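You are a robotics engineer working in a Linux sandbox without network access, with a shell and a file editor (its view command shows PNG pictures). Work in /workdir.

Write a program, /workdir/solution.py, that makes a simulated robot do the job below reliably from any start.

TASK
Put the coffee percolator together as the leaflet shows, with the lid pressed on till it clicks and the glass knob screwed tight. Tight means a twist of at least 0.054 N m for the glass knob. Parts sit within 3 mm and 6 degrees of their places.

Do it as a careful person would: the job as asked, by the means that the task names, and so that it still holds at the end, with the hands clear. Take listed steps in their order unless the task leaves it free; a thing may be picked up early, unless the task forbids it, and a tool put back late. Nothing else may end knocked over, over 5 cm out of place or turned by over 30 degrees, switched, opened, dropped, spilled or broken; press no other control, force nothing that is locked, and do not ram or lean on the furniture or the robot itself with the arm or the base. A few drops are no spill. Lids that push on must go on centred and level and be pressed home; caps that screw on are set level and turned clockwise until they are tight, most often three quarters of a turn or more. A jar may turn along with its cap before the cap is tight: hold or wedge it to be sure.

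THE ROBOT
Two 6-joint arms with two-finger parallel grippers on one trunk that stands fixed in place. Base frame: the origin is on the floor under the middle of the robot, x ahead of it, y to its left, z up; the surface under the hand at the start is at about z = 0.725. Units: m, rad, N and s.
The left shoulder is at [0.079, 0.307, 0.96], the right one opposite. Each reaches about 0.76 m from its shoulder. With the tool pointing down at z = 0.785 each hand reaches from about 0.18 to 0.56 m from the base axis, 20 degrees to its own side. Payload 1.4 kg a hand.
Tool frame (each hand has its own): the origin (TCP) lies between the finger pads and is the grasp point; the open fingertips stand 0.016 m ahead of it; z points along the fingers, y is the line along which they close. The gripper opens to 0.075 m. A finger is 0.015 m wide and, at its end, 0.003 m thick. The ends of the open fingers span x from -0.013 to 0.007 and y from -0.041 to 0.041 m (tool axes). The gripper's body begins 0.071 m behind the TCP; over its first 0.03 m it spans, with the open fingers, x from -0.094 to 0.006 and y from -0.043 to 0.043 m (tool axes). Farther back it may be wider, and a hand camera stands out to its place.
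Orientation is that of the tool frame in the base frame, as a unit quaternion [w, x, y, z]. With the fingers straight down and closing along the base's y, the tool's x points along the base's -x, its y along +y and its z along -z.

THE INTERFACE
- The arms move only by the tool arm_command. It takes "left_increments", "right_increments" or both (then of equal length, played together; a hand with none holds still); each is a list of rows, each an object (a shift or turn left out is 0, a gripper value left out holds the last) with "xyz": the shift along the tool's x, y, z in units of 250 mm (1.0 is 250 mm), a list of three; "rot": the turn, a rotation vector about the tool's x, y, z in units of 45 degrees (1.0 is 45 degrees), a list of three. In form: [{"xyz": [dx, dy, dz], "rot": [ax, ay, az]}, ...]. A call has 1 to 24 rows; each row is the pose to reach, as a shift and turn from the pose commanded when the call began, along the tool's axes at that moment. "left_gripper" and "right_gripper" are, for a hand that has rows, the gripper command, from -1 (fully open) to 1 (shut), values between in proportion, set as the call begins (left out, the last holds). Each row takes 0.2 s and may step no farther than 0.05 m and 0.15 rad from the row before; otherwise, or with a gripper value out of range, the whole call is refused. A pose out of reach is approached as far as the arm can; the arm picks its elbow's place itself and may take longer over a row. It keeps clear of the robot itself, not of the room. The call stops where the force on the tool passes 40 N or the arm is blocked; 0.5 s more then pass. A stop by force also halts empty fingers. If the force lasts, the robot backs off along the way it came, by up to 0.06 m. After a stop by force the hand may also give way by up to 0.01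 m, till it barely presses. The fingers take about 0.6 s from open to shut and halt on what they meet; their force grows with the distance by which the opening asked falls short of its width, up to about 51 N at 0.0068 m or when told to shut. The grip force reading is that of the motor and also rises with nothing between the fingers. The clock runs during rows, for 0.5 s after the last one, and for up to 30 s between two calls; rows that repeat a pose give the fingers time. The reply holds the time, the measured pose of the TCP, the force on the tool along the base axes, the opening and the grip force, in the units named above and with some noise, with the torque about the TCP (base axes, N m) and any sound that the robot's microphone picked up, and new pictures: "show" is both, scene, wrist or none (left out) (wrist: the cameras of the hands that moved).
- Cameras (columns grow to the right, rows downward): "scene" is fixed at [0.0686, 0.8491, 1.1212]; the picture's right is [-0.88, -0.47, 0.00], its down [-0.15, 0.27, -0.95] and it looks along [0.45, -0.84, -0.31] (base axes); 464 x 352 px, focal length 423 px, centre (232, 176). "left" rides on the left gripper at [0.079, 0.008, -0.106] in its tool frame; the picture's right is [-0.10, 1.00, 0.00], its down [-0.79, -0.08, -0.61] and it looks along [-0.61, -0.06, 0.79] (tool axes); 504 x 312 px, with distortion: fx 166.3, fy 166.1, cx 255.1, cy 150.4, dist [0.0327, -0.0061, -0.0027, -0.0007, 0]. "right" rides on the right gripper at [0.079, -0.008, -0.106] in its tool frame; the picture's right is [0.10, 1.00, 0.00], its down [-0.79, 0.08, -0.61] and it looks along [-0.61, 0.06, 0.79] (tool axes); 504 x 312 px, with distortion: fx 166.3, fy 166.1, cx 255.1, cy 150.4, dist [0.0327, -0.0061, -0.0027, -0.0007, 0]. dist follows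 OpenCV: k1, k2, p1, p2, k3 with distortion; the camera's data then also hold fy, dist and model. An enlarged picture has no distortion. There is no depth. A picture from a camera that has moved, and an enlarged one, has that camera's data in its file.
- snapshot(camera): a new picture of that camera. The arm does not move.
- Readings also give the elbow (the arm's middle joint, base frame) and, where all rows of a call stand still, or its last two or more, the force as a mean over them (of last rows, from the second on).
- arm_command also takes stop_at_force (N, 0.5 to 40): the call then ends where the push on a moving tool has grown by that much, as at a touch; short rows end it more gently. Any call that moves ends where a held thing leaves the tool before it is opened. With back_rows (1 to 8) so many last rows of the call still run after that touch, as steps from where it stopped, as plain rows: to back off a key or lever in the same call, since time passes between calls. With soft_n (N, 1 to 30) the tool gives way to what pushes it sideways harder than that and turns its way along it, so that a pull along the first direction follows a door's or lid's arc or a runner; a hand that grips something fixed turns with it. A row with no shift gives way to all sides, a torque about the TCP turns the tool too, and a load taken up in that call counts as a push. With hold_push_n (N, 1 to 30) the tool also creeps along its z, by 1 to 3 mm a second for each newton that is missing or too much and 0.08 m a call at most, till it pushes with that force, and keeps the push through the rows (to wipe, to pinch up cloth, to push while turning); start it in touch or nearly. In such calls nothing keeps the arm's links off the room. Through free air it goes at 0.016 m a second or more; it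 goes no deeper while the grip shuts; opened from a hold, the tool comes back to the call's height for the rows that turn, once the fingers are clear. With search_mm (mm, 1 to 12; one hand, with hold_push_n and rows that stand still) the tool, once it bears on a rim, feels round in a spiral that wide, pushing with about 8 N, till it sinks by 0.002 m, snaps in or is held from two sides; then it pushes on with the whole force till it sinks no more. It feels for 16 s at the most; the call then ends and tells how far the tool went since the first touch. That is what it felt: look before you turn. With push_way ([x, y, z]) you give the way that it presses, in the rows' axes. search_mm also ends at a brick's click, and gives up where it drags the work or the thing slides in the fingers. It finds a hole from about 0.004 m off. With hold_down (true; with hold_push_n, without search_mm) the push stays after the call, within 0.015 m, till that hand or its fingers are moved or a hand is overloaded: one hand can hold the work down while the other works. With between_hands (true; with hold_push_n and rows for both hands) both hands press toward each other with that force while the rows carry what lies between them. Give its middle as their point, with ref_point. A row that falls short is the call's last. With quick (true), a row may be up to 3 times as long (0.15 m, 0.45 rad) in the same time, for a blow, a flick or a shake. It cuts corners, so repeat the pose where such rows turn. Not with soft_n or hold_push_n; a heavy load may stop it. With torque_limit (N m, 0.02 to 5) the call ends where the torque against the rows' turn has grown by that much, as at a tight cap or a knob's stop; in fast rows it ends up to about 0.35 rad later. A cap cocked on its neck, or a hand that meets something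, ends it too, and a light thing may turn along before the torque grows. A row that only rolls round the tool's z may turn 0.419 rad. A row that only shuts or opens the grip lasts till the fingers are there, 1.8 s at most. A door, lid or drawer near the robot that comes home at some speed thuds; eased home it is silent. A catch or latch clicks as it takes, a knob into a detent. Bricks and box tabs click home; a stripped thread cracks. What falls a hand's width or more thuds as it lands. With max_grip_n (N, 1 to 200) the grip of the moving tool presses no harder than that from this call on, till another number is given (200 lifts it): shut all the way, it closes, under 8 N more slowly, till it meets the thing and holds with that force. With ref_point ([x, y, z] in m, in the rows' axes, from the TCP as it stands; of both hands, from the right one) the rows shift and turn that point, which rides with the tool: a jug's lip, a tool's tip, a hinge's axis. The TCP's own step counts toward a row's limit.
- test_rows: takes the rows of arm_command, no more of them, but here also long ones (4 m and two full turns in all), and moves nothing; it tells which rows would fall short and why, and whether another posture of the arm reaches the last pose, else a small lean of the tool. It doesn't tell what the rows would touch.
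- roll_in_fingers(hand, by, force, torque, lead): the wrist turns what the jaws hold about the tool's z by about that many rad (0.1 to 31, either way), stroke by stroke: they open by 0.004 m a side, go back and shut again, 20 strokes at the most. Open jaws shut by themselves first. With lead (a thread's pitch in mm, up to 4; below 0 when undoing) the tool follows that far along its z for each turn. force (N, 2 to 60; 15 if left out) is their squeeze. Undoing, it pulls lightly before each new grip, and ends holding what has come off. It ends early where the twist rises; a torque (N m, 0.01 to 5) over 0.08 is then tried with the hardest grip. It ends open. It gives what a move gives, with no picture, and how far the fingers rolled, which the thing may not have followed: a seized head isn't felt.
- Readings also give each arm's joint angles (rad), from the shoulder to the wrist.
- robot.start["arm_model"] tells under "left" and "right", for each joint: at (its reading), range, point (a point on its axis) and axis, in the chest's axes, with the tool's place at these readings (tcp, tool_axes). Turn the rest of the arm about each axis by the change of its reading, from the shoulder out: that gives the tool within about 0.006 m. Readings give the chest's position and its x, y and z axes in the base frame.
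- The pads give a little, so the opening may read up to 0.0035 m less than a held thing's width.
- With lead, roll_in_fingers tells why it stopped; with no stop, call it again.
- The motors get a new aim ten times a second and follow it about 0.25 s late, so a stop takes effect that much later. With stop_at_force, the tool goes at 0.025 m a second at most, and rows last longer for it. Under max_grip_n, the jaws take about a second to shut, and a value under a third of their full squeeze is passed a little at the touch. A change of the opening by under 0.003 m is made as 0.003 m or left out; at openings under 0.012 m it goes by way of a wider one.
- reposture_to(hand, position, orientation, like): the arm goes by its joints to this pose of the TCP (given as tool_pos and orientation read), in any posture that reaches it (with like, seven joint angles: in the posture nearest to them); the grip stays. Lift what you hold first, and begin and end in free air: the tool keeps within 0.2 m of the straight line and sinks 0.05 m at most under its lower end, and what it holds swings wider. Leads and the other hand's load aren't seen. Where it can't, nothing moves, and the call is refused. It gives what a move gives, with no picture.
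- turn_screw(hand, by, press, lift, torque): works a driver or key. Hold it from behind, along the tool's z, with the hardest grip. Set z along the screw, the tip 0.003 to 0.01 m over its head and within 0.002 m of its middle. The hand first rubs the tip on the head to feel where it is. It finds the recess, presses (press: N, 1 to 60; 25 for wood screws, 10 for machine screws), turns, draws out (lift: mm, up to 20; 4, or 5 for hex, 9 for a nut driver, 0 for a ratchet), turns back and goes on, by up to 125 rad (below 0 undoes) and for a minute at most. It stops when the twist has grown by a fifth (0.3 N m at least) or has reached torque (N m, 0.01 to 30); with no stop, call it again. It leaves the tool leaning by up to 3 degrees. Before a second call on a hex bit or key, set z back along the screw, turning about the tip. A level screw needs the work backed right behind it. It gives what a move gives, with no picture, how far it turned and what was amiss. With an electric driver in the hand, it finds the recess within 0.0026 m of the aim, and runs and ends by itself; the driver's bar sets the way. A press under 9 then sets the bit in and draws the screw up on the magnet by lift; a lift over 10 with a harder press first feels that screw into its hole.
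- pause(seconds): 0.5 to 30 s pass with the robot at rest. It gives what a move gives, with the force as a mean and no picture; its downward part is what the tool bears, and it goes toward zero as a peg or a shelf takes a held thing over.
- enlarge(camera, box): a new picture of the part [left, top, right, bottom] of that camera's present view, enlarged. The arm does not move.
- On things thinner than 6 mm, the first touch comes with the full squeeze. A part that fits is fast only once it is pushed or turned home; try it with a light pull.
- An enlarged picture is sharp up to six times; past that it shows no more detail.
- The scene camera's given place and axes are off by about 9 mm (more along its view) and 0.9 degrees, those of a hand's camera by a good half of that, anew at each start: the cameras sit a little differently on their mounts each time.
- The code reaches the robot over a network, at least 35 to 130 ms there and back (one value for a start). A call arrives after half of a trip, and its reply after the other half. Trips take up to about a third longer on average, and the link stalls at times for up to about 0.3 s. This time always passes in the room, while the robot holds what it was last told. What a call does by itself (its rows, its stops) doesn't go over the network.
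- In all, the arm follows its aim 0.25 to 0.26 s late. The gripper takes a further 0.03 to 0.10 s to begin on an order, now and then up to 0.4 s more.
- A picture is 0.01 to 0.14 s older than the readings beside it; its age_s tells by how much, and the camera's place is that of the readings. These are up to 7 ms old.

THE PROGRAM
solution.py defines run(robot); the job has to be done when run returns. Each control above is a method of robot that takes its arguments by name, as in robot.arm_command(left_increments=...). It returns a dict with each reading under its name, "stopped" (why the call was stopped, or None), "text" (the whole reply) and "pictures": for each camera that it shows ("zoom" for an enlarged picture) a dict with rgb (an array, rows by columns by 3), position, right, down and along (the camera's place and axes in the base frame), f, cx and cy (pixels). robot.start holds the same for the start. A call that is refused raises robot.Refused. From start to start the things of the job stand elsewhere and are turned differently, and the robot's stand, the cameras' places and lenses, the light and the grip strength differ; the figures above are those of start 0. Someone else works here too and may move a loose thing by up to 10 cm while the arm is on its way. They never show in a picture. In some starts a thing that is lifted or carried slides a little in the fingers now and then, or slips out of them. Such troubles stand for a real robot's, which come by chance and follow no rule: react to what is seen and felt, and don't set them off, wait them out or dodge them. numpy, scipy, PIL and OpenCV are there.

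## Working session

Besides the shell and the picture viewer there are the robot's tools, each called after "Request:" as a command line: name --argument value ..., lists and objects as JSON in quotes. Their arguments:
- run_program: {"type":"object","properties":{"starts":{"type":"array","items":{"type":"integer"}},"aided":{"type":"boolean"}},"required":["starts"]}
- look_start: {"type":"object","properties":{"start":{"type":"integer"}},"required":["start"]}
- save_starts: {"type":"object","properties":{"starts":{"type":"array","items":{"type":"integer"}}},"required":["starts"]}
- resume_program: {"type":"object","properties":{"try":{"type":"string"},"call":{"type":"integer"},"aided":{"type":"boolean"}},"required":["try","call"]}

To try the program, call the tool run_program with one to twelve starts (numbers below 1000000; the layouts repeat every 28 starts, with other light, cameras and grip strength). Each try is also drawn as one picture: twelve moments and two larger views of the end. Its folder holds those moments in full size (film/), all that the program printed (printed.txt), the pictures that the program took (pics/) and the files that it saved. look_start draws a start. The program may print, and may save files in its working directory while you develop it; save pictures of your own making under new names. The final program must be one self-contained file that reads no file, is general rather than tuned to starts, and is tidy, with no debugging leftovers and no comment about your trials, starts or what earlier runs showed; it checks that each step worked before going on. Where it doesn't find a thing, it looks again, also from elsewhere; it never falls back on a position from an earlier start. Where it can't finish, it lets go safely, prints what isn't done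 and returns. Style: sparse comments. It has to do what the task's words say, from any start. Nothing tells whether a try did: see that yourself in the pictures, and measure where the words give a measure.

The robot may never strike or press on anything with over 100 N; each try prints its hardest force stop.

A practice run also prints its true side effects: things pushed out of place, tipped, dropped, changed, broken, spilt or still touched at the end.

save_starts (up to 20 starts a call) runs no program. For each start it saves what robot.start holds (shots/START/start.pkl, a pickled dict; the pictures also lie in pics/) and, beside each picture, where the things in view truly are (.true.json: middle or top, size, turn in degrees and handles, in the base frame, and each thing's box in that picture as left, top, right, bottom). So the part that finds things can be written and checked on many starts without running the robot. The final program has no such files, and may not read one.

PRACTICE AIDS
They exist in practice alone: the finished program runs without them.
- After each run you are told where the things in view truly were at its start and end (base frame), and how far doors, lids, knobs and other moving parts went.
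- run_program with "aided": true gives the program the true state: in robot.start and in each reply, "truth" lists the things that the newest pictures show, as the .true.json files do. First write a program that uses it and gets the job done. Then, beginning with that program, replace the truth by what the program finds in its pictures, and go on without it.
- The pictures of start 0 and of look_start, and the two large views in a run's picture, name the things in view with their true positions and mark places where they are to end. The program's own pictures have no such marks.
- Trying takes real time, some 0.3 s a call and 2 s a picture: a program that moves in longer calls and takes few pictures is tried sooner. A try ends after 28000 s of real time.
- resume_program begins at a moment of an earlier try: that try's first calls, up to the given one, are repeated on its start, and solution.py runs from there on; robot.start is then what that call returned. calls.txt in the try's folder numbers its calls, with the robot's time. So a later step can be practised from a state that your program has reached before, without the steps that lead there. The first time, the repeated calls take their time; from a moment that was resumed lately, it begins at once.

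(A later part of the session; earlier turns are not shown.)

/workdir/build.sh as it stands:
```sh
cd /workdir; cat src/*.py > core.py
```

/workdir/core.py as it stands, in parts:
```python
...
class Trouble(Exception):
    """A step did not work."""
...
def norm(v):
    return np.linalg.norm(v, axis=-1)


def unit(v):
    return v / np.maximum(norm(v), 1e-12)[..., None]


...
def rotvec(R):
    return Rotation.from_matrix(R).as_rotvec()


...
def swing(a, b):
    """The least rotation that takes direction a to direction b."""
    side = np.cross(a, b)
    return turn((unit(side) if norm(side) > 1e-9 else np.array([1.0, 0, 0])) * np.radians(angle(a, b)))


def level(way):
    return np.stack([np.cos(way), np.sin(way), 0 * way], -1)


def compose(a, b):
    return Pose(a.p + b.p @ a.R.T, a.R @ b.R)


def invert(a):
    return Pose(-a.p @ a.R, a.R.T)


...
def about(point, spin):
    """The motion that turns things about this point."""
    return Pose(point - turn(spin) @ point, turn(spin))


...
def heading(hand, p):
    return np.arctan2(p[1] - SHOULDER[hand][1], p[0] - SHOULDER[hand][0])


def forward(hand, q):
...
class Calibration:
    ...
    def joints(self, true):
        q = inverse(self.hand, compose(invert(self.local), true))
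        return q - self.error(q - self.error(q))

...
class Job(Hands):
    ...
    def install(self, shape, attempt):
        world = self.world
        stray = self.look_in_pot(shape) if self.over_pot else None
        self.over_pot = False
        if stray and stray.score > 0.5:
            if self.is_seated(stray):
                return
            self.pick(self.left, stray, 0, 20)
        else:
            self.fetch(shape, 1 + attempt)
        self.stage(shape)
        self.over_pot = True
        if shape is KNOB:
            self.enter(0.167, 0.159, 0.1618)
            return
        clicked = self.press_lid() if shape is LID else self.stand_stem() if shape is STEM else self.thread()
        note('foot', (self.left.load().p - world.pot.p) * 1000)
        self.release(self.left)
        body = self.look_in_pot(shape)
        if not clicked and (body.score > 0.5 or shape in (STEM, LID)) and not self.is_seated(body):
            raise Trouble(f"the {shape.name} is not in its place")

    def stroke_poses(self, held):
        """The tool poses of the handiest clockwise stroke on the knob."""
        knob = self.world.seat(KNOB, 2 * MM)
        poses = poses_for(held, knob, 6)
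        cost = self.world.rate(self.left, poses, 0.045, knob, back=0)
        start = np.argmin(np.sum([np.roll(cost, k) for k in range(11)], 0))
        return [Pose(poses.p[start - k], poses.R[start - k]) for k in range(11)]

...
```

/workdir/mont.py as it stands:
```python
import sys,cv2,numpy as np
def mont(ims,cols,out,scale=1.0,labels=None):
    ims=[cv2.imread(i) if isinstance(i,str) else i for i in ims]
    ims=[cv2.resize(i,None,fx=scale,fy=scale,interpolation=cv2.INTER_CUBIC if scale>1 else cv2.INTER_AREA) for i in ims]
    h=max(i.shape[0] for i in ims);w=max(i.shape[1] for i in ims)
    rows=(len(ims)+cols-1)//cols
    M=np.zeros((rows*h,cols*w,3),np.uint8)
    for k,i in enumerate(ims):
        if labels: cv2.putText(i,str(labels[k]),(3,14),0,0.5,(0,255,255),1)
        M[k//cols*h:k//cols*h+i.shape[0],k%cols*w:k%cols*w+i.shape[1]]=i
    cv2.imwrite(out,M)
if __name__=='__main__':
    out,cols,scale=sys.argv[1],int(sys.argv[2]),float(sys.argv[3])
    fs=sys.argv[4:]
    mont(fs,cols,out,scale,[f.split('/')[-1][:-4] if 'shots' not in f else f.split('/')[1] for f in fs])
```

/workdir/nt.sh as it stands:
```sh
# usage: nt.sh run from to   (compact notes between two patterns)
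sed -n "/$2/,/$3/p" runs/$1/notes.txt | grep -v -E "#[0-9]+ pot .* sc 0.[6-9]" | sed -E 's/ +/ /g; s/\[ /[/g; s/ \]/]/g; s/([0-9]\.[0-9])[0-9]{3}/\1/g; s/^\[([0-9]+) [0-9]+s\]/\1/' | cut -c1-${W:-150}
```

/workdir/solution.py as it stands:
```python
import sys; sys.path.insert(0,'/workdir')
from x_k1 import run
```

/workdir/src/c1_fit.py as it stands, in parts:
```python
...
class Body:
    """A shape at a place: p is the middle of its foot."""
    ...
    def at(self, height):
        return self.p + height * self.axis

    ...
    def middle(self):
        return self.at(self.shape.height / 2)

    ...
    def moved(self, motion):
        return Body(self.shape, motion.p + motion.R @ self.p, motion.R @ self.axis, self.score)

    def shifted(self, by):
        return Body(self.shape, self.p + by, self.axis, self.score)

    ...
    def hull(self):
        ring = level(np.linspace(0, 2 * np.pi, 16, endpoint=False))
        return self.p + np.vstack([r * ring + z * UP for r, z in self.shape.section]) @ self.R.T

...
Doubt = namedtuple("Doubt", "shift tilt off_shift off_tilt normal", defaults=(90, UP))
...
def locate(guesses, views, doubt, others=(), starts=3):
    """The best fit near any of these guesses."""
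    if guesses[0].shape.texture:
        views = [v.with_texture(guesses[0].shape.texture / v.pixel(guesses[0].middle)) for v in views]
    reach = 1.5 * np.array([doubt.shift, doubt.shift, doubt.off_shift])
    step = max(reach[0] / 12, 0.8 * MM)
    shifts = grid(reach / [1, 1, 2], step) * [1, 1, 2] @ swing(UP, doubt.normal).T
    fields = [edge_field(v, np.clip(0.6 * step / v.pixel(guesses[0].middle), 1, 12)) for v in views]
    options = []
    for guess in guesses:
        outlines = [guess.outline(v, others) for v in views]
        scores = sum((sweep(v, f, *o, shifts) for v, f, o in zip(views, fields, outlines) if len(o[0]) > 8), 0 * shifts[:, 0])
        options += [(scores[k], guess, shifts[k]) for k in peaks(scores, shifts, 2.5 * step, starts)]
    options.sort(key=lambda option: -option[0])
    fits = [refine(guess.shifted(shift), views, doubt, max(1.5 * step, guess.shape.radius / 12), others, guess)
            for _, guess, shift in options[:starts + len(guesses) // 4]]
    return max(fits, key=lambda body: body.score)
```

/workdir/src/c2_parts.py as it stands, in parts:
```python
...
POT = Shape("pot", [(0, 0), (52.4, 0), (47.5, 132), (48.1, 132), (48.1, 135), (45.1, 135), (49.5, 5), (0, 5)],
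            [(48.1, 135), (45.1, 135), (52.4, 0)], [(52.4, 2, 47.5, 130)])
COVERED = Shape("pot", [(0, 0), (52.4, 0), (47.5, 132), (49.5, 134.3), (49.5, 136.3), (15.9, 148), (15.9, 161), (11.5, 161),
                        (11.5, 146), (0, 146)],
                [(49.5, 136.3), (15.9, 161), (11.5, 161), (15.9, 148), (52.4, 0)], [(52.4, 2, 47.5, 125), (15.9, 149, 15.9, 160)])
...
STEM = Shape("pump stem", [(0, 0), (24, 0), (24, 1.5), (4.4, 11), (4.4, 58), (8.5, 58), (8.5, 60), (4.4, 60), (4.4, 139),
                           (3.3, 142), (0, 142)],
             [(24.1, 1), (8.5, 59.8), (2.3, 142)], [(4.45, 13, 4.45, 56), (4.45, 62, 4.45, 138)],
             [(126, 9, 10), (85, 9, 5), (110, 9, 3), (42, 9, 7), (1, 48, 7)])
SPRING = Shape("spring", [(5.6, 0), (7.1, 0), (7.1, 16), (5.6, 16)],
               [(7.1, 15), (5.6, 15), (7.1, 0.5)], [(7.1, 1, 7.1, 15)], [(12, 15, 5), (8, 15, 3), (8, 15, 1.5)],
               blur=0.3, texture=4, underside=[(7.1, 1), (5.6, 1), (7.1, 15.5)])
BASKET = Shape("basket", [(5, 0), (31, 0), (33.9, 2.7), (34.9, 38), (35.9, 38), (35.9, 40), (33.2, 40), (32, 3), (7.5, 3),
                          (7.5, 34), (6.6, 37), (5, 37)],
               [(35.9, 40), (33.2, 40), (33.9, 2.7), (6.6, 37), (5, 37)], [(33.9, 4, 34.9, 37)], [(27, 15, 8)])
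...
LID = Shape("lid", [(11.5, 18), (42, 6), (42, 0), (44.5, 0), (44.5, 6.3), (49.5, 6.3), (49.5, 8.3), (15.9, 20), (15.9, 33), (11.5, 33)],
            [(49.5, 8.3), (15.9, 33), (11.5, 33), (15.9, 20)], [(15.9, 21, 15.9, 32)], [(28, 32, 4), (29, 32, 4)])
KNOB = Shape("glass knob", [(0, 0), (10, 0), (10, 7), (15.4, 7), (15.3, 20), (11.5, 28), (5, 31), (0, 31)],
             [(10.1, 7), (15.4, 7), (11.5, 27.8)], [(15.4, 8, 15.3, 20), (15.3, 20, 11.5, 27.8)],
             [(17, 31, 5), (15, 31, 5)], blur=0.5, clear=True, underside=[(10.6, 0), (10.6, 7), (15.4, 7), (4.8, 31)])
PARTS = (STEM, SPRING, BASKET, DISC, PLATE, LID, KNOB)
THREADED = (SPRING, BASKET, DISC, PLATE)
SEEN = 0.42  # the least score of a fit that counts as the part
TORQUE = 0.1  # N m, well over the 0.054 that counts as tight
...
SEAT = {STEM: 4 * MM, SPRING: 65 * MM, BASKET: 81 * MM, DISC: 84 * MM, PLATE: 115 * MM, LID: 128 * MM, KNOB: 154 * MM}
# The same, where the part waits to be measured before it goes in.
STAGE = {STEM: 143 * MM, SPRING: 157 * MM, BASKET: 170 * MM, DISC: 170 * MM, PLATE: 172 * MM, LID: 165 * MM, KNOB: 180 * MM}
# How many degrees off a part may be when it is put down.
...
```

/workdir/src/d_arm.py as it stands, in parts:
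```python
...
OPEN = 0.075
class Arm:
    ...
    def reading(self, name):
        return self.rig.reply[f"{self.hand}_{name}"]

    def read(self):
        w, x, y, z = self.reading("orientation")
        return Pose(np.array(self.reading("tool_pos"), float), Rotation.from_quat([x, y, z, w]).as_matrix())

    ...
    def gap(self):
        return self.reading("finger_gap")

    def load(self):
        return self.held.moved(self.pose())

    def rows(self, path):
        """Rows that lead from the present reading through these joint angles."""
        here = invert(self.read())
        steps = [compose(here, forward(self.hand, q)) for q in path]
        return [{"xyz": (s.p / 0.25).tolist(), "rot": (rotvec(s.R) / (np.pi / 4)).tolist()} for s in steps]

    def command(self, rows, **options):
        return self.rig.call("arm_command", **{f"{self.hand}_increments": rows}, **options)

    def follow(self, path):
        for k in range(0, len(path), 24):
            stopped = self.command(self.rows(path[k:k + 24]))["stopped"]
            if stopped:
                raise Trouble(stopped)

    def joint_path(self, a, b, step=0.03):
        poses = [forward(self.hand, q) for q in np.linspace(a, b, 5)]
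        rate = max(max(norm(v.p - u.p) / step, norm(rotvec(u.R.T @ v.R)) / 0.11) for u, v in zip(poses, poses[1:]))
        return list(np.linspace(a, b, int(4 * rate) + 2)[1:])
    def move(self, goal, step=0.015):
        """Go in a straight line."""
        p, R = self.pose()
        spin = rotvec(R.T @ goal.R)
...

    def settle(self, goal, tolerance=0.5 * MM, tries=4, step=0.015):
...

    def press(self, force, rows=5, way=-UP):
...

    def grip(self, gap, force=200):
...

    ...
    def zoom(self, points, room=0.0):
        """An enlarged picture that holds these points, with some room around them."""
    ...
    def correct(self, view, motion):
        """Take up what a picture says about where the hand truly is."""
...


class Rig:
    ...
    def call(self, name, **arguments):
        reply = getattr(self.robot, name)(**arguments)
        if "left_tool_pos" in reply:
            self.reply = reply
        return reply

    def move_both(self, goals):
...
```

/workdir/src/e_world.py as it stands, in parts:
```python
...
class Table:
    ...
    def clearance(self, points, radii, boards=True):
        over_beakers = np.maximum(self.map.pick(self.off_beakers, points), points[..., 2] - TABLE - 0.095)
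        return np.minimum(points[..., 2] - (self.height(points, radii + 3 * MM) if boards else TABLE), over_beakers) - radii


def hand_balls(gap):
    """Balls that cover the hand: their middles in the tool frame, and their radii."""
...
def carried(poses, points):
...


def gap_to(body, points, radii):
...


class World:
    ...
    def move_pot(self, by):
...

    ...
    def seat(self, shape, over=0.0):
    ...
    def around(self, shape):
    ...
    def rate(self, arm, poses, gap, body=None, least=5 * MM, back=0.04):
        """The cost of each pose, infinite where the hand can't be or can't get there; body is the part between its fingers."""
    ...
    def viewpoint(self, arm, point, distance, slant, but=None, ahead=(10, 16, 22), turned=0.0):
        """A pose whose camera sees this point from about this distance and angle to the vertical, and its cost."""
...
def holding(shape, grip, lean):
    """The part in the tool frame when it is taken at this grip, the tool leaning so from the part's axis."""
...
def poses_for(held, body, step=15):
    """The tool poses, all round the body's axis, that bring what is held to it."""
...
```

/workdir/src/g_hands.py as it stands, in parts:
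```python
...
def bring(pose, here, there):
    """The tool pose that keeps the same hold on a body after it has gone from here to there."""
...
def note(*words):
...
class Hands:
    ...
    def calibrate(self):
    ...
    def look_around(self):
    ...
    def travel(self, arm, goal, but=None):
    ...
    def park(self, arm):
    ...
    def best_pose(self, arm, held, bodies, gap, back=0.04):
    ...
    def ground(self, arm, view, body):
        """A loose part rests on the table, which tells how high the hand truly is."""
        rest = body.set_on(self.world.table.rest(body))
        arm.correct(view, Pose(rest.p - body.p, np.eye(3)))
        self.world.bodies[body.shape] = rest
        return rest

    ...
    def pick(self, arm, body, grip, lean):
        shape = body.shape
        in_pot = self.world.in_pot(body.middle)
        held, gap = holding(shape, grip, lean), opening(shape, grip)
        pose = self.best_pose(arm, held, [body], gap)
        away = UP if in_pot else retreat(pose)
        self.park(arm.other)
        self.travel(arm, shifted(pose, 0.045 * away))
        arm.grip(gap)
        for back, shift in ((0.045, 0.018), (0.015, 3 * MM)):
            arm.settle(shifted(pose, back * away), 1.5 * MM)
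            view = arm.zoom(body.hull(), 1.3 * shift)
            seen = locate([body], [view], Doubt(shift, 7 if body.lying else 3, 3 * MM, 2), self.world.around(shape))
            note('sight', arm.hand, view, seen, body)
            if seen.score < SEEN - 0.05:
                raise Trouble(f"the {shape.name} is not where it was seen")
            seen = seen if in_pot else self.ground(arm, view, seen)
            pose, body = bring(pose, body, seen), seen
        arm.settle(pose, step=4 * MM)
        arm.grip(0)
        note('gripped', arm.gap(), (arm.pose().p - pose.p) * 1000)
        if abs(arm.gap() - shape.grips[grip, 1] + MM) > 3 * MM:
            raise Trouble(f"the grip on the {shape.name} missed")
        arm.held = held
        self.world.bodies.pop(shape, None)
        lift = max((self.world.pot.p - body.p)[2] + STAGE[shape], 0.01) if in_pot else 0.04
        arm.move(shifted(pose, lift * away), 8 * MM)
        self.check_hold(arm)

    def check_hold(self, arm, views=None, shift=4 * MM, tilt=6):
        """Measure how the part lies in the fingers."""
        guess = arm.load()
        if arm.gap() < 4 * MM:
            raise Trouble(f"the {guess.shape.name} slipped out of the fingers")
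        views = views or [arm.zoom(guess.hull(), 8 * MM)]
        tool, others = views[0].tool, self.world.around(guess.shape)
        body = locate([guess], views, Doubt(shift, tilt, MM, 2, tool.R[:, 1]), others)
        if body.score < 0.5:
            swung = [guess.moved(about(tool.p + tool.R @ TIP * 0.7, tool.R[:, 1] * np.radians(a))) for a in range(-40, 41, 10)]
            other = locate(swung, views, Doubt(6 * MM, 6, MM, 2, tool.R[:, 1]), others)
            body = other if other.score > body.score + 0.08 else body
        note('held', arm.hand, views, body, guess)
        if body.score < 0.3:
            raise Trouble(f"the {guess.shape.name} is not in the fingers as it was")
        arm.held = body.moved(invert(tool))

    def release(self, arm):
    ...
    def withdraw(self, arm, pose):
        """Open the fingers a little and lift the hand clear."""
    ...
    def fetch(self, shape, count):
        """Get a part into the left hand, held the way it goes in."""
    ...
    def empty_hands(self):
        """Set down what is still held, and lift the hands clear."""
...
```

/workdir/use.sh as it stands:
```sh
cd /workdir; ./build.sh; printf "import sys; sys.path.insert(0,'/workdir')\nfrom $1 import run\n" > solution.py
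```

```bash
cd /workdir; cat > /tmp/p.py <<'E'
import re
def sub(f,a,b):
    s=open(f).read(); assert s.count(a)==1,(f,a,s.count(a)); open(f,'w').write(s.replace(a,b))
E
cat > /tmp/e1.py <<'E'
import sys; sys.path.insert(0,'/tmp')
from p import sub
sub('src/d_arm.py','''            if stopped:
                raise Trouble(stopped)
''','''            if stopped:
                raise Trouble(stopped)
        short = compose(invert(self.read()), forward(self.hand, path[-1]))
        if norm(short.p) > 0.03 or norm(rotvec(short.R)) > 0.2:
            raise Trouble("the hand fell short")
''')
sub('src/d_arm.py','''        reply = getattr(self.robot, name)(**arguments)
''','''        try:
            reply = getattr(self.robot, name)(**arguments)
        except self.robot.Refused as refusal:
            raise Trouble(str(refusal)) from refusal
''')
sub('src/e_world.py','''        return np.minimum(points[..., 2] - (self.height(points, radii + 3 * MM) if boards else TABLE), over_beakers) - radii
''','''        over_table = points[..., 2] - (self.height(points, radii + 3 * MM) if boards else TABLE)
        return np.min([over_table, over_beakers, off_robot(points)], 0) - radii


def off_robot(points):
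    """How far these points are from the arms' bases and from the shelf that bears them."""
    x, y, z = np.moveaxis(points, -1, 0)
    return np.minimum(np.maximum(x - 0.175, z - 0.86), np.hypot(x - SHOULDER["left"][0], np.abs(y) - SHOULDER["left"][1]) - 0.05)
''')
sub('src/c1_fit.py','''    return max(fits, key=lambda body: body.score)
''','''    return max(fits, key=lambda body: body.score)


def follow_up(body, views, slight, great, others):
    """Fit a body that has most likely not moved: a fit farther off must be clearly better."""
    near, far = (locate([body], views, doubt, others) for doubt in (slight, great))
    return far if far.score > near.score + 0.06 else near
''')
sub('src/c2_parts.py','[(12, 15, 5), (8, 15, 3), (8, 15, 1.5)]','[(13, 15, 3.5), (8, 15, 3), (8, 15, 1.5)]')
sub('src/c2_parts.py','''[(10.1, 7), (15.4, 7), (11.5, 27.8)], [(15.4, 8, 15.3, 20), (15.3, 20, 11.5, 27.8)],''',
 '''[(10.1, 7), (15.4, 7), (11.5, 27.8)], [(15.4, 8, 15.3, 20), (15.3, 20, 11.5, 27.8)],''')
sub('src/c2_parts.py','STAGE = {STEM: 143 * MM, SPRING: 157 * MM,','STAGE = {STEM: 143 * MM, SPRING: 160 * MM,')
sub('src/g_hands.py','''        """A loose part rests on the table, which tells how high the hand truly is."""
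''','''        """A loose part rests on the table, which tells how high the hand truly is."""
        if body.shape in (SPRING, KNOB) and abs(body.axis[2]) > 0.985:
            body = body.moved(about(body.middle, rotvec(swing(body.axis, np.sign(body.axis[2]) * UP))))
''')
sub('src/g_hands.py','''        arm.held = held
        self.world''','''        arm.held = held.shifted((pose.p - arm.pose().p) @ pose.R * [1, 0, 1])
        self.world''')
sub('src/g_hands.py','def check_hold(self, arm, views=None, shift=4 * MM, tilt=6):','def check_hold(self, arm, views=None):')
sub('src/g_hands.py','''        body = locate([guess], views, Doubt(shift, tilt, MM, 2, tool.R[:, 1]), others)
''','''        body = follow_up(guess, views, Doubt(0.8 * MM, 0.5, 0.5 * MM, 1, tool.R[:, 1]), Doubt(4 * MM, 6, MM, 2, tool.R[:, 1]), others)
''')
E
python3 /tmp/e1.py
cat > src/h_job.py <<'E'


# ---------------------------------------------------------------- assembly

class Job(Hands):
    def __init__(self, robot):
        super().__init__(robot)
        self.over_pot = False  # whether the part in work may have been left in the pot
        self.turned = 0.0
        self.tight = False

    def register(self, arm, also=(), shift=4 * MM, whole=False):
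        """A picture of the pot or of its mouth, which also tells exactly where this hand is beside the pot."""
        pot = self.world.pot
        rim = pot.at(POT.height) + 0.05 * level(np.arange(12) * np.pi / 6)
        view = arm.zoom(np.vstack([pot.hull() if whole else rim - 0.02 * UP, rim, pot.top, *also]), shift + 3 * MM)
        covers = self.world.around(POT) + ([self.left.load()] if self.left.held else [])
        seen = locate([pot], [view], Doubt(shift, 1 + 100 * shift if whole else 0.04, 0.4 * shift), covers)
        note('pot', arm.hand, view, seen, pot)
        if seen.score < 0.38:
            raise Trouble("the pot is not where it was seen")
        if arm is self.left:
            self.world.move_pot((seen.top - pot.top) * [1, 1, 0])
        R = swing(seen.axis, UP)
        arm.correct(view, Pose(self.world.pot.top - R @ seen.top, R))
        return view

    def both_views(self, also=(), afresh=False):
        """One picture from the working hand and one from the side."""
        if afresh:
            self.register(self.left, shift=0.02, whole=True)
            goal, _ = self.world.viewpoint(self.right, self.world.pot.at(0.15), 0.31, 64, POT, ahead=(14, 20), turned=0.15)
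            if norm(self.right.pose().p - goal.p) > 0.05:
                self.travel(self.right, goal)
                self.right.grip(OPEN)
            self.register(self.right, shift=0.02, whole=True)
        return [self.register(arm, also) for arm in self.arms]

    def find_stem(self, views):
        guess = self.world.bodies[STEM]
        covers = self.world.around(STEM) + ([self.left.load()] if self.left.held else [])
        stem = follow_up(guess, views, Doubt(0.8 * MM, 0.5, MM), Doubt(4 * MM, 3, MM), covers)
        note('stem', '', views, stem, guess)
        if stem.score > 0.35:
            self.world.bodies[STEM] = stem

    def measure(self, afresh=False):
        views = self.both_views([self.left.load().hull()], afresh)
        self.check_hold(self.left, views)
        if self.left.held.shape in THREADED:
            self.find_stem(views)

    def height(self):
        return (self.left.load().p - self.world.pot.p)[2]

    def miss(self):
        """How far the held part's foot is to the side of the stem's tip or the pot's middle."""
        centre = self.world.bodies[STEM].top if self.left.held.shape in THREADED else self.world.pot.p
        return (self.left.load().p - centre) * [1, 1, 0]

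    def stage(self, shape):
        """Hold the part over the pot and measure it from two sides."""
        arm = self.left
        pose = self.best_pose(arm, arm.held, [self.world.seat(shape, STAGE[shape] - SEAT[shape])], arm.gap(), back=0)
        self.travel(arm, pose)
        self.over_pot = True
        self.measure(afresh=True)

    def aim(self, height, tolerance=0.6 * MM):
        """Centre the held part, upright and with its foot at this height."""
        arm, shape = self.left, self.left.held.shape
        for k in range(8):
            foot = arm.load().p - (self.miss() + (self.height() - height) * UP) * (0.7 if k > 1 else 1)
            arm.settle(bring(arm.pose(), arm.load(), Body(shape, foot)), 0, 1 if k else 2, 0.01)
            if shape is STEM:
                self.register(arm, whole=True)
            else:
                self.measure()
            note('aim', self.miss()[:2] * 1000, (self.height() - height) * 1000, arm.load().tilt)
            if (norm(self.miss()) < tolerance + 0.1 * MM * k and abs(self.height() - height) < 2 * MM
                    and arm.load().tilt < 1.5 + 0.2 * k):
                return
        if norm(self.miss()) > 2.5 * MM:
            raise Trouble(f"the {shape.name} could not be centred")

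    def lower(self, height, step):
        """Go down step by step; where the part meets something, ease off and stay there."""
        arm = self.left
        start, drop = arm.pose(), self.height() - height
        for depth in np.linspace(0, drop, int(abs(drop) / step) + 2)[1:]:
            arm.move(shifted(start, -depth * UP), 3 * MM)
            lag = arm.pose().p - start.p + depth * UP
            note('lower', self.height() * 1000, lag * 1000, arm.reading('ft_force'))
            if norm(lag) > 4 * MM:
                arm.move(shifted(arm.pose(), (abs(lag[2]) + MM) * UP), 3 * MM)
                return

    def enter(self, over, inside, limit):
        """Aim at one height and go down to another, until the part is seen to have got below the limit."""
        arm = self.left
        for _ in range(4):
            self.aim(over)
            self.lower(inside, 6 * MM)
            self.measure()
            note('entered', self.height() * 1000, self.miss()[:2] * 1000, arm.load().tilt)
            if self.height() < limit and norm(self.miss()) < 4 * MM and arm.load().tilt < (8 if arm.held.shape is SPRING else 4):
                return
            arm.move(shifted(arm.pose(), (over + 3 * MM - self.height()) * UP), 4 * MM)
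        raise Trouble(f"the {arm.held.shape.name} does not go in")

    def depth(self):
        """The lowest that the held part's foot can go while the opened fingers stay clear."""
        arm, shape = self.left, self.left.held.shape
        heights = SEAT[shape] + np.arange(0, 0.07, MM)
        middles, radii = hand_balls(arm.gap() + 0.009)
        points = carried(arm.pose(), middles) + (heights - self.height())[:, None, None] * UP
        walls = [self.world.pot] + [self.world.bodies[s] for s in self.world.fitted if s is BASKET]
        return heights[np.argmax(np.min([gap_to(body, points, radii) for body in walls], 0) > 2 * MM)]

    def stand_stem(self):
        """Hold the stem's base just over the well in the pot's floor, into which it settles when let go."""
        self.aim(0.09, 2 * MM)
        self.aim(0.022, 2 * MM)
        self.aim(SEAT[STEM] + 5 * MM, 0.4 * MM)

    def thread(self):
        """Pass the held part over the stem's tip and down to its seat."""
        shape, tip = self.left.held.shape, SEAT[STEM] + STEM.height
        self.enter(tip + (7 if shape is SPRING else 5) * MM, tip - 9 * MM, tip - 4 * MM)
        self.lower(max(self.depth(), SEAT[shape] + 2 * MM), 8 * MM)

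    def press_lid(self):
        arm = self.left
        self.enter(0.141, 0.133, 0.1362)
        arm.press(2)
        for force in (16, 21, 27):
            sound = str(arm.press(force, 14, self.bearing()).get("heard"))
            clicked = "snap" in sound or "click" in sound
            if clicked:
                break
        arm.press(2, 20, self.bearing())
        if not clicked:
            self.check_hold(arm)
            if self.height() > SEAT[LID] + 2 * MM:
                raise Trouble("the lid does not click")

    def bearing(self):
        """The way to push on the pot: the soft arm gives way outward, so the push leans inward."""
        return unit(-UP - 0.42 * level(heading("left", self.world.pot.p)))

    def look_in_pot(self, shape):
        """The part as it lies at or over its seat, or None."""
        self.travel(self.left, self.world.viewpoint(self.left, self.world.pot.at(0.12), 0.21, 25, POT)[0])
        self.world.bodies.pop(shape, None)
        views = self.both_views([self.world.seat(shape).hull()], afresh=True)
        guesses = [self.world.seat(shape, over) for over in np.arange(0, STAGE[shape] - SEAT[shape], 8 * MM)[:1 if shape is STEM else 9]]
        body = locate(guesses, views, Doubt({STEM: 3, SPRING: 0.6}.get(shape, 1.5) * MM, 3, 3 * MM), self.world.around(shape))
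        note('seated', '', views, body, guesses[0])
        if body.score < SEEN:
            return None
        self.world.bodies[shape] = body
        if shape in THREADED:
            self.find_stem(views)
        return body

    def is_seated(self, body):
        aside, over, tilt = {STEM: (2.5, 3, 1.2), SPRING: (5, 15, 15)}.get(body.shape, (4.5, 4, 6))
        off = (body.middle - self.world.seat(body.shape).middle) / MM
        return norm(off[:2]) < aside and abs(off[2]) < over and body.tilt < tilt

    def install(self, shape, attempt):
        """Fit one part; where it ends askew in the pot, take it up and fit it again."""
        body = self.look_in_pot(shape) if self.over_pot else None
        for _ in range(4):
            if body and self.is_seated(body):
                return self.record(shape)
            if body:
                self.pick(self.left, body, 0, 20)
            else:
                self.over_pot = False
                self.fetch(shape, 1 + attempt)
            self.stage(shape)
            if shape is KNOB:
                self.enter(0.167, 0.159, 0.1618)
                return self.record(shape)
            if shape is LID:
                self.press_lid()
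                self.release(self.left, lift=False)
                return self.record(shape)
            self.stand_stem() if shape is STEM else self.thread()
            note('foot', (self.left.load().p - self.world.pot.p) * 1000)
            self.release(self.left)
            body = self.look_in_pot(shape)
            if not body:
                raise Trouble(f"the {shape.name} is not to be seen in the pot")
        raise Trouble(f"the {shape.name} is not in its place")

    def record(self, shape):
        world = self.world
        world.fitted.append(shape)
        self.over_pot = False
        if shape is LID:
            world.bodies = {s: body for s, body in world.bodies.items() if s not in world.fitted}
            world.bodies[POT] = Body(COVERED, world.pot.p)
        elif shape is not STEM:
            world.bodies[shape] = world.seat(shape)

    def stroke_poses(self):
        """The tool poses of the handiest clockwise stroke on the knob."""
        knob = self.world.seat(KNOB, 2 * MM)
        poses = poses_for(holding(KNOB, 0, 20), knob, 6)
        cost = self.world.rate(self.left, poses, 0.045, knob, back=0)
        start = np.argmin(np.sum([np.roll(cost, k) for k in range(11)], 0))
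        return Pose(poses.p[start], poses.R[start])

    def twist(self, degrees):
        """Turn the gripped knob clockwise, bearing down on it to hold the pot. Returns the turn, and whether it got tight."""
        arm = self.left
        arm.move(shifted(arm.pose(), 5 * MM * self.bearing()))
        start = arm.pose()
        path = [arm.calibration.joints(compose(about(self.world.pot.p, -np.radians(a) * UP), start))
                for a in np.linspace(0, degrees, int(degrees / 6) + 2)[1:]]
        stopped = arm.command(arm.rows(path + path[-1:]), torque_limit=TORQUE)["stopped"]
        turned = -np.degrees(rotvec(arm.pose().R @ start.R.T)[2])
        self.turned += turned
        note('twist', turned, self.turned, stopped and stopped[:40], arm.gap(), arm.reading('ft_force'), arm.reading('moment'))
        if stopped and "torque" not in stopped:
            raise Trouble("the hand was stopped on the knob")
        return turned, bool(stopped)

    def screw_knob(self, attempt):
        arm, stops = self.left, 0
        if arm.held:
            arm.held = None
            arm.press(3)
            self.twist(30)
        else:
            self.travel(arm, shifted(self.stroke_poses(), 0.04 * UP))
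            self.register(arm, shift=0.02, whole=True)
        for _ in range(24):
            arm.grip(0.046)
            arm.move(self.stroke_poses())
            self.register(arm)
            arm.settle(self.stroke_poses(), 0.7 * MM, 3)
            arm.grip(0, 30)
            if abs(arm.gap() - 0.03) > 3 * MM:
                raise Trouble("the grip on the knob missed")
            turned, tight = self.twist(60)
            stops = stops + 1 if tight and (not stops or turned < 15) else int(tight)
            if stops == 2:
                self.tight = True
                return
        raise Trouble("the knob does not get tight")
E
cat > src/i_run.py <<'E'

    def persist(self, step, *arguments):
        """Try a step until it works, taking stock after each failure."""
        for attempt in range(6):
            try:
                if attempt:
                    self.empty_hands()
                    self.look_around()
                return step(*arguments, attempt)
            except Trouble as trouble:
                note('TROUBLE', trouble)
                last = trouble
        raise last

    def assemble(self):
        self.calibrate()
        for shape in PARTS:
            note('=====', shape.name)
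            self.persist(self.install, shape)
            note('fitted', shape)
        note('=====', 'screw')
        self.persist(self.screw_knob)
        self.withdraw(self.left, self.left.pose())
        for arm in self.arms:
            self.park(arm)


def run(robot):
    job = Job(robot)
    job.assemble()
E
cat > /tmp/e2.py <<'E'
import sys; sys.path.insert(0,'/tmp')
from p import sub
sub('src/h_job.py','''                self.press_lid()
                self.release(self.left, lift=False)
                return self.record(shape)
''','''                self.press_lid()
                self.record(shape)
                self.left.held = None
                return self.withdraw(self.left, self.left.pose())
''')
sub('src/h_job.py','''        body = self.look_in_pot(shape) if self.over_pot else None
        for _ in range(4):''','''        if shape in self.world.fitted:
            return
        body = self.look_in_pot(shape) if self.over_pot else None
        for _ in range(4):''')
s=open('src/h_job.py').read().replace('stroke_poses','stroke_start').replace('The tool poses of the handiest clockwise stroke on the knob.','The pose in which the handiest clockwise stroke on the knob begins.'); open('src/h_job.py','w').write(s)
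E
python3 /tmp/e2.py; ./use.sh x_full; python3 -c "import core"
```

```text
(no output)
```

```bash
cd /workdir; cat > /tmp/e2.py <<'E'
import sys; sys.path.insert(0,'/tmp')
from p import sub
sub('src/h_job.py','''        body = self.look_in_pot(shape) if self.over_pot else None
        for _ in range(4):
''','''        body = self.look_in_pot(shape) if self.over_pot or attempt in (2, 4) else None
        for _ in range(4):
            self.over_pot = False
''')
sub('src/h_job.py','''                self.over_pot = False
                self.fetch(''','''                self.fetch(''')
E
python3 /tmp/e2.py; ./use.sh x_full; python3 -c "import core"
```

```text
(no output)
```

Request:
run_program --starts '[9,5,2,7]' --aided true

```text
start 9: the program ran to its end; ended at 998 s after 702 calls; force stops 0; side effects: none; picture: runs/019_start9/film.png
truly, at the start (base frame, m): percolator pot middle [0.519, 0.12, 0.792], turned 74.0 degrees; pump stem middle [0.429, 0.321, 0.804], turned -116.0 degrees; basket spring middle [0.363, -0.086, 0.741], turned -128.0 degrees; grounds basket middle [0.43, 0.445, 0.753], turned -175.0 degrees; filter disc middle [0.536, -0.252, 0.736], turned -4.0 degrees; spreader plate middle [0.55, 0.402, 0.742], turned -63.0 degrees; percolator lid middle [0.538, -0.135, 0.749], turned -105.0 degrees; glass knob middle [0.299, -0.161, 0.748], turned 85.0 degrees; teal prep board middle [0.412, -0.148, 0.729], turned -82.0 degrees; blue prep board middle [0.462, 0.354, 0.729], turned -91.0 degrees; yellow beaker middle [0.535, -0.4, 0.769], turned -90.0 degrees
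truly, at the end (base frame, m): percolator pot middle [0.519, 0.12, 0.792], turned 74.0 degrees; grounds basket middle [0.518, 0.116, 0.826], turned 146.0 degrees; spreader plate middle [0.506, 0.109, 0.871], turned -92.0 degrees; percolator lid middle [0.538, -0.135, 0.749], turned -105.0 degrees; glass knob middle [0.299, -0.161, 0.748], turned 85.0 degrees; blue prep board middle [0.462, 0.354, 0.729], turned -91.0 degrees; yellow beaker middle [0.535, -0.4, 0.769], turned -90.0 degrees; teal prep board middle [0.412, -0.148, 0.729], turned -82.0 degrees; yellow beaker lid middle [0.525, -0.505, 0.735], turned -90.0 degrees; green beaker middle [0.63, -0.355, 0.769], turned -90.0 degrees; percolator leaflet middle [0.777, 0.077, 0.858], turned -82.0 degrees; green beaker lid middle [0.525, -0.6, 0.735], turned -90.0 degrees
FAILED Trouble('the spreader plate is not where it was seen')

start 5: the program ran to its end; ended at 799 s after 561 calls; force stops 0; side effects: none; picture: runs/019_start5/film.png
truly, at the start (base frame, m): percolator pot middle [0.437, 0.166, 0.792], turned -78.0 degrees; pump stem middle [0.565, 0.361, 0.804], turned -49.0 degrees; basket spring middle [0.355, -0.017, 0.741], turned 16.0 degrees; grounds basket middle [0.42, 0.369, 0.753], turned -23.0 degrees; filter disc middle [0.457, -0.041, 0.738], turned -54.0 degrees; spreader plate middle [0.477, 0.485, 0.742], turned 143.0 degrees; percolator lid middle [0.602, -0.01, 0.749], turned 110.0 degrees; glass knob middle [0.568, -0.161, 0.748], turned -126.0 degrees; yellow beaker middle [0.585, -0.35, 0.769], turned -90.0 degrees; yellow beaker lid middle [0.575, -0.455, 0.735], turned -90.0 degrees; green beaker lid middle [0.575, -0.55, 0.735], turned -90.0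 degrees; purple beaker lid middle [0.575, -0.645, 0.735], turned -90.0 degrees
truly, at the end (base frame, m): percolator pot middle [0.436, 0.166, 0.792], turned -78.0 degrees; pump stem middle [0.435, 0.169, 0.8], turned -63.0 degrees; grounds basket middle [0.435, 0.169, 0.826], turned -37.0 degrees; spreader plate middle [0.433, 0.158, 0.872], turned 101.0 degrees; percolator lid middle [0.602, -0.01, 0.749], turned 110.0 degrees; glass knob middle [0.568, -0.161, 0.748], turned -126.0 degrees; teal prep board middle [0.487, -0.102, 0.729], turned -84.0 degrees; yellow beaker middle [0.585, -0.35, 0.769], turned -90.0 degrees; green beaker middle [0.68, -0.305, 0.769], turned -90.0 degrees; yellow beaker lid middle [0.575, -0.455, 0.735], turned -90.0 degrees; green beaker lid middle [0.575, -0.55, 0.735], turned -90.0 degrees; purple beaker middle [0.775, -0.35, 0.769], turned -90.0 degrees
FAILED Trouble('the spreader plate is not where it was seen')

start 2: the program ran to its end; ended at 732 s after 420 calls; force stops 0; side effects: none; picture: runs/019_start2/film.png
truly, at the start (base frame, m): percolator pot middle [0.541, 0.194, 0.792], turned -77.0 degrees; pump stem middle [0.507, 0.42, 0.804], turned 99.0 degrees; basket spring middle [0.294, 0.012, 0.733], turned 47.0 degrees; grounds basket middle [0.263, 0.347, 0.753], turned -177.0 degrees; filter disc middle [0.453, -0.15, 0.738], turned -55.0 degrees; spreader plate middle [0.346, 0.504, 0.742], turned 106.0 degrees; percolator lid middle [0.43, 0.002, 0.749], turned 88.0 degrees; glass knob middle [0.312, -0.134, 0.748], turned 151.0 degrees; teal prep board middle [0.444, -0.083, 0.729], turned -70.0 degrees; blue prep board middle [0.396, 0.431, 0.729], turned -87.0 degrees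; yellow beaker middle [0.535, -0.35, 0.769], turned -90.0 degrees
truly, at the end (base frame, m): percolator pot middle [0.32, 0.072, 0.792], turned -106.0 degrees; pump stem middle [0.319, 0.072, 0.802], turned 82.0 degrees; basket spring middle [0.294, 0.012, 0.733], turned 47.0 degrees; grounds basket middle [0.263, 0.347, 0.753], turned -177.0 degrees; filter disc middle [0.453, -0.15, 0.738], turned -55.0 degrees; spreader plate middle [0.346, 0.504, 0.742], turned 106.0 degrees; percolator lid middle [0.43, 0.002, 0.749], turned 88.0 degrees; glass knob middle [0.312, -0.134, 0.748], turned 151.0 degrees; percolator leaflet middle [0.787, 0.163, 0.858], turned -101.0 degrees; teal prep board middle [0.444, -0.083, 0.729], turned -70.0 degrees; yellow beaker middle [0.535, -0.35, 0.769], turned -90.0 degrees; yellow beaker lid middle [0.525, -0.455, 0.735], turned -90.0 degrees; green beaker middle [0.63, -0.305, 0.769], turned -90.0 degrees; green beaker lid middle [0.525, -0.55, 0.735], turned -90.0 degrees; purple beaker middle [0.725, -0.35, 0.769], turned -90.0 degrees; purple beaker lid middle [0.525, -0.645, 0.735], turned -90.0 degrees
FAILED Trouble('no grip on the spring')

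start 7: the program ran to its end; ended at 955 s after 650 calls; force stops 0; side effects: none; picture: runs/019_start7/film.png
truly, at the start (base frame, m): percolator pot middle [0.478, 0.042, 0.792], turned -135.0 degrees; pump stem middle [0.575, 0.22, 0.804], turned -170.0 degrees; basket spring middle [0.362, -0.106, 0.741], turned 74.0 degrees; grounds basket middle [0.411, 0.227, 0.753], turned 42.0 degrees; filter disc middle [0.283, -0.216, 0.738], turned 106.0 degrees; spreader plate middle [0.517, 0.405, 0.742], turned 3.0 degrees; percolator lid middle [0.58, -0.214, 0.749], turned 174.0 degrees; glass knob middle [0.353, -0.219, 0.748], turned -92.0 degrees; blue prep board middle [0.436, 0.307, 0.729], turned -86.0 degrees; teal prep board middle [0.436, -0.206, 0.729], turned -85.0 degrees; yellow beaker middle [0.535, -0.45, 0.769], turned -90.0 degrees
truly, at the end (base frame, m): percolator pot middle [0.479, 0.041, 0.792], turned -141.0 degrees; grounds basket middle [0.484, 0.043, 0.826], turned 28.0 degrees; spreader plate middle [0.483, 0.043, 0.849], turned -40.0 degrees; percolator lid middle [0.482, 0.043, 0.87], turned -143.0 degrees; glass knob middle [0.482, 0.043, 0.895], turned -66.0 degrees; blue prep board middle [0.436, 0.307, 0.729], turned -86.0 degrees; teal prep board middle [0.436, -0.206, 0.729], turned -85.0 degrees; yellow beaker middle [0.535, -0.45, 0.769], turned -90.0 degrees; yellow beaker lid middle [0.525, -0.555, 0.735], turned -90.0 degrees; green beaker middle [0.63, -0.405, 0.769], turned -90.0 degrees; green beaker lid middle [0.525, -0.65, 0.735], turned -90.0 degrees
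done
```

```bash
cd /workdir; W=130 ./nt.sh 019_start7 "===== screw" "zzz"; echo; W=130 ./nt.sh 019_start9 "===== spreader" "TROUBLE" | tail -32; grep -h TROUBLE runs/019_start{9,5,2,7}/notes.txt | cut -c1-100
```

```text
535 ===== screw
536 press 3 None [0.4 0.0 0.9] [-3.2, 0.8, 3.4] None
538 twist 29.5 29.5 None 0.03 [0.0, 0.4, 9.7] [0.15, 0.08, 0.0]
547 twist 59.6 89.2 None 0.0 [-6.7, 3.0, 0.0] [-0.05, -0.04, 0.02]
556 twist 59.4 148.6 None 0.0 [1.0, -0.1, 5.3] [-0.02, 0.19, 0.01]
564 twist 59.3 207.97 None 0.0 [-1.1, 2.0, 2.0] [-0.16, 0.27, 0.0]
570 twist 59.5 267.5 None 0.0 [2.0, 0.1, 6.9] [0.01, 0.22, 0.02]
579 twist 59.701 327.2 None 0.0 [-2.0, 2.2, 1.6] [-0.09, -0.03, 0.0]
588 twist 59.6 386.9 None 0.0 [4.8, -1.8, 7.7] [0.09, 0.12, 0.05]
596 twist 59.3 446.3 None 0.0 [-3.4, 1.9, 2.0] [-0.13, 0.01, 0.03]
605 twist 59.3 505.6 None 0.0 [-1.6, 2.3, 2.9] [-0.03, 0.37, -0.03]
614 twist 59.9 565.5 None 0.0 [-3.0, 1.8, 1.7] [-0.05, 0.08, 0.03]
621 twist 59.2 624.8 None 0.0 [-4.5, 2.7, 3.2] [-0.11, -0.06, 0.06]
630 twist 59.1 684.0 None 0.0 [-2.5, 2.7, 2.9] [-0.05, 0.26, 0.01]
639 twist 40.0 724.0 stopped in row 8 (left hand): the torque 0.0 [2.4, -1.2, 1.8] [0.0, 0.07, -0.06]
646 twist 1.265 725.3 stopped in row 2 (left hand): the torque 0.0 [-3.3, 2.1, -0.1] [0.09, -0.03, -0.11]

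439 lower 143.1 [0.0 0.3 1.9] [0.8, -0.8, -0.1]
440 lower 140.1 [2.4 0.3 3.0] [3.5, -1.4, 6.1]
442 #205 held left plate sc 0.62 d [-0.5 -0.4 0.] da 0.1 tilt 0.6
442 #206 stem stem sc 0.49 d [-3.6 -1.4 -0.] da 2.1 tilt 2.6
442 entered 141.1 [8.3 0.9] 0.7
447 #209 held left plate sc 0.62 d [-0.2 -0.4 -0.1] da 0.4 tilt 0.3
447 #210 stem stem sc 0.44 d [-1. -0.2 -0.1] da 0.3 tilt 2.8
447 aim [1.2 1.6] 0.0 0.3
450 #213 held left plate sc 0.61 d [-0. -0.5 -0.1] da 0.2 tilt 0.6
450 #214 stem stem sc 0.45 d [-0.2 -0.2 -0.] da 0.1 tilt 2.8
450 aim [0.9 -1.1] 1.4 0.4
453 #217 held left plate sc 0.59 d [-0.6 -0.4 0.5] da 0.3 tilt 0.5
453 #218 stem stem sc 0.52 d [0.1 0.1 0.] da 0.0 tilt 2.8
453 aim [0.188 -1.2] -1.6 0.3
456 #221 held left plate sc 0.63 d [-0.4 -0.4 0.1] da 0.2 tilt 0.2
456 #222 stem stem sc 0.49 d [-0. -0.3 -0.] da 0.1 tilt 2.9
456 aim [-0.6 0.8] -0.9 0.1
459 #225 held left plate sc 0.59 d [-0.5 -0.2 0.3] da 0.2 tilt 0.1
459 #226 stem stem sc 0.48 d [-0.1 0.2 -0.] da 0.0 tilt 2.9
459 aim [-0.7 -0.085] 0.012 0.1
460 lower 148.1 [0.228 -0.1 1.8] [1.2, 0.1, 0.4]
461 lower 141.9 [-0.8 0.1 0.2] [2.0, -0.7, -0.3]
462 lower 140.3 [2.6 -1.3 3.2] [1.2, -0.2, 4.4]
465 #229 held left plate sc 0.63 d [-0.2 -0.2 0.5] da 0.1 tilt 0.3
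465 #230 stem stem sc 0.00 d [-0.4 -1.1 0.] da 0.0 tilt 2.9
465 entered 141.0 [0.7 -0.8] 0.3
466 lower 140.0 [1.7 -0.1 5.0] [1.9, -0.7, 6.3]
467 foot [-11.5 -6.6 141.4]
472 #232 pot right pot sc 0.58 d [0.6 -0. -0.1] da 0.1 tilt 0.1
474 #234 pot right pot sc 0.55 d [-0.2 -0.5 0.2] da 0.0 tilt 0.0
474 #235 seated plate sc 0.26 d [-1.5 0.3 25.2] da 2.1 tilt 2.1
474 TROUBLE the spreader plate is not to be seen in the pot
[111 262s] TROUBLE the grip on the spring missed
[286 656s] TROUBLE the filter disc is not where it was seen
[474 1013s] TROUBLE the spreader plate is not to be seen in the pot
[519 1087s] TROUBLE the spreader plate is not where it was seen
[566 1168s] TROUBLE the spreader plate is not where it was seen
[609 1239s] TROUBLE the spreader plate is not where it was seen
[659 1315s] TROUBLE the spreader plate is not where it was seen
[702 1379s] TROUBLE the spreader plate is not where it was seen
[321 746s] TROUBLE the spreader plate is not to be seen in the pot
[367 822s] TROUBLE the spreader plate is not where it was seen
[417 909s] TROUBLE the spreader plate is not where it was seen
[462 979s] TROUBLE the spreader plate is not where it was seen
[515 1061s] TROUBLE the spreader plate is not where it was seen
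[561 1141s] TROUBLE the spreader plate is not where it was seen
[82 219s] TROUBLE the pump stem could not be centred
[133 360s] TROUBLE the spring is not where it was seen
[179 456s] TROUBLE the spring is not where it was seen
[237 580s] TROUBLE no grip on the spring
[298 714s] TROUBLE the spring is not where it was seen
[363 825s] TROUBLE the spring is not where it was seen
[420 925s] TROUBLE no grip on the spring
[105 248s] TROUBLE the grip on the spring missed
[155 340s] TROUBLE the grip on the spring missed
```

```bash
cd /workdir; W=130 ./nt.sh 019_start2 "===== pump" "TROUBLE" | tail -32;  W=130 ./nt.sh 019_start5 "===== spreader" "TROUBLE" | tail -22
```

```text
38 ===== pump stem
42 #2 examine left stem sc 0.85 d [2.3 -4. -3.5] da 0.3 tilt 0.2 [0.85]
42 plan left 0 25 None
45 #3 sight left stem sc 0.80 d [0.5 1.7 -0.6] da 0.2 tilt 0.1
47 #4 sight left stem sc 0.79 d [0.1 0.3 -0.5] da 0.0 tilt 0.2
51 gripped 0.0 [0.3 0.4 0.1]
53 #5 held left stem sc 0.39 d [0.1 0.9 -0.1] da 0.5 tilt 0.9
60 #10 held left stem sc 0.48 d [0.5 -0.5 -0.] da 0.3 tilt 0.6
63 aim [1.4 2.2] -0.0 0.156
65 aim [0.2 -0.7] -1.81 0.0
68 aim [1.0 -1.6] 4.3 0.2
70 aim [3.8 -2.0] 4.567 1.0
72 aim [3.9 -1.6] 4.8 0.7
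74 aim [7.7 -2.3] 4.6 1.0
76 aim [8.9 -2.7] 4.5 1.0
78 aim [8.6 -2.4] 4.9 0.9
80 aim [9.1 -2.2] 4.3 1.0
82 aim [8.8 -1.722] 4.9 1.0
82 TROUBLE the pump stem could not be centred
298 #142 held left plate sc 0.71 d [-0.1 -0.4 0.] da 0.5 tilt 1.1
298 #143 stem stem sc 0.56 d [-0.8 -4.4 -0.] da 0.3 tilt 3.8
298 entered 140.6 [5.4 2.7] 1.0
303 #145 pot right pot sc 0.58 d [-1.3 -0.6 0.] da 0.0 tilt 0.0
303 #146 held left plate sc 0.62 d [0.3 -0.5 0.4] da 0.3 tilt 0.4
303 #147 stem stem sc 0.55 d [2.9 0. -0.] da 0.8 tilt 3.0
303 aim [-2.9 2.0] 0.2 0.453
306 #150 held left plate sc 0.72 d [-0.1 -0.6 0.3] da 0.0 tilt 0.2
306 #151 stem stem sc 0.54 d [0.3 -0. -0.] da 0.0 tilt 3.0
306 aim [0.2 0.1] -1.2 0.2
307 lower 146.2 [-0.404 -0.4 0.7] [0.5, 0.1, 1.3]
308 lower 141.0 [-0.5 0.2 -0.1] [-0.5, 0.2, 1.1]
309 lower 140.1 [2.2 -1.0 3.1] [-2.8, 0.9, 7.0]
312 #154 held left plate sc 0.73 d [0.2 -0.4 0.2] da 0.4 tilt 0.5
312 #155 stem stem sc 0.54 d [0.1 0. 0.] da 0.1 tilt 3.0
312 entered 141.0 [1.0 -0.6] 0.4
313 lower 139.697 [2.8 -1.0 4.5] [-0.8, 0.3, 9.1]
314 foot [-3.4 -10.156 141.2]
319 #157 pot right pot sc 0.57 d [0.7 -2.3 0.1] da 0.9 tilt 0.9
321 #159 pot right pot sc 0.50 d [-0. -0.4 0.3] da 0.0 tilt 0.0
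321 #160 seated plate sc 0.29 d [1.6 -1.6 5.] da 1.9 tilt 1.9
321 TROUBLE the spreader plate is not to be seen in the pot
```

```bash
cd /workdir; W=130 ./nt.sh 019_start9 "===== spreader" "TROUBLE" | grep -E "stem|aim|lower|enter" | head -14; W=130 ./nt.sh 019_start5 "===== spreader" "TROUBLE" | grep -E "stem|aim|lower|enter" | head -14;  python3 mont.py v/a.jpg 4 0.8 runs/019_start2/ov/00{4a,5a}*.jpg runs/019_start2/ov/010[ab]*.jpg runs/019_start2/ov/01{3,4,8}a*.jpg runs/019_start2/ov/020a*.jpg  runs/019_start9/ov/2{02,06}[ab]*.jpg
```

```text
392 #150 stem stem sc 0.65 d [0.1 -0. -0.1] da 0.1 tilt 0.6
396 #154 stem stem sc 0.76 d [-0.1 -0. -0.] da 0.0 tilt 0.6
396 aim [0.9 0.0] -1.4 0.2
399 #158 stem stem sc 0.79 d [-0.5 -1. -0.] da 0.6 tilt 1.2
399 aim [1.8 1.3] -1.8 0.2
402 #162 stem stem sc 0.78 d [-0. -0.1 -0.] da 0.0 tilt 1.2
402 aim [2.0 1.4] 1.0 0.1
405 #166 stem stem sc 0.82 d [-0. -0. -0.] da 0.0 tilt 1.2
405 aim [2.1 1.3] 1.2 0.2
408 #170 stem stem sc 0.78 d [-0. -0. -0.] da 0.0 tilt 1.2
408 aim [0.2 0.5] 2.2 0.292
411 #174 stem stem sc 0.86 d [-0. -0. -0.] da 0.0 tilt 1.2
411 aim [-2.1 0.0] -2.3 0.2
414 #178 stem stem sc 0.79 d [-0. -0. -0.] da 0.0 tilt 1.3
273 #119 stem stem sc 0.68 d [-0.1 -0.1 0.2] da 0.1 tilt 0.9
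277 #123 stem stem sc 0.73 d [-0.6 0.5 0.] da 0.8 tilt 0.9
277 aim [-0.2 0.5] -0.5 0.2
278 lower 145.872 [0.6 -0.4 -0.1] [0.3, -0.3, 2.0]
279 lower 142.995 [-0.5 0.9 1.508] [0.0, -0.8, -0.2]
280 lower 136.6 [-0.2 -0.5 -0.327] [-0.4, 1.0, 0.2]
282 #127 stem stem sc 0.56 d [-4.3 -3.1 -0.7] da 2.6 tilt 3.3
282 entered 137.0 [7.3 4.413] 0.352
287 #131 stem stem sc 0.58 d [2. -0.8 -0.] da 1.0 tilt 3.6
287 aim [-2.846 2.5] 0.4 0.3
290 #135 stem stem sc 0.49 d [0.2 0.2 0.] da 0.1 tilt 3.5
290 aim [1.1 -1.262] -0.2 0.5
293 #139 stem stem sc 0.50 d [0. 0. 0.] da 0.0 tilt 3.5
293 aim [-0.0 -0.6] 0.1 0.3
```

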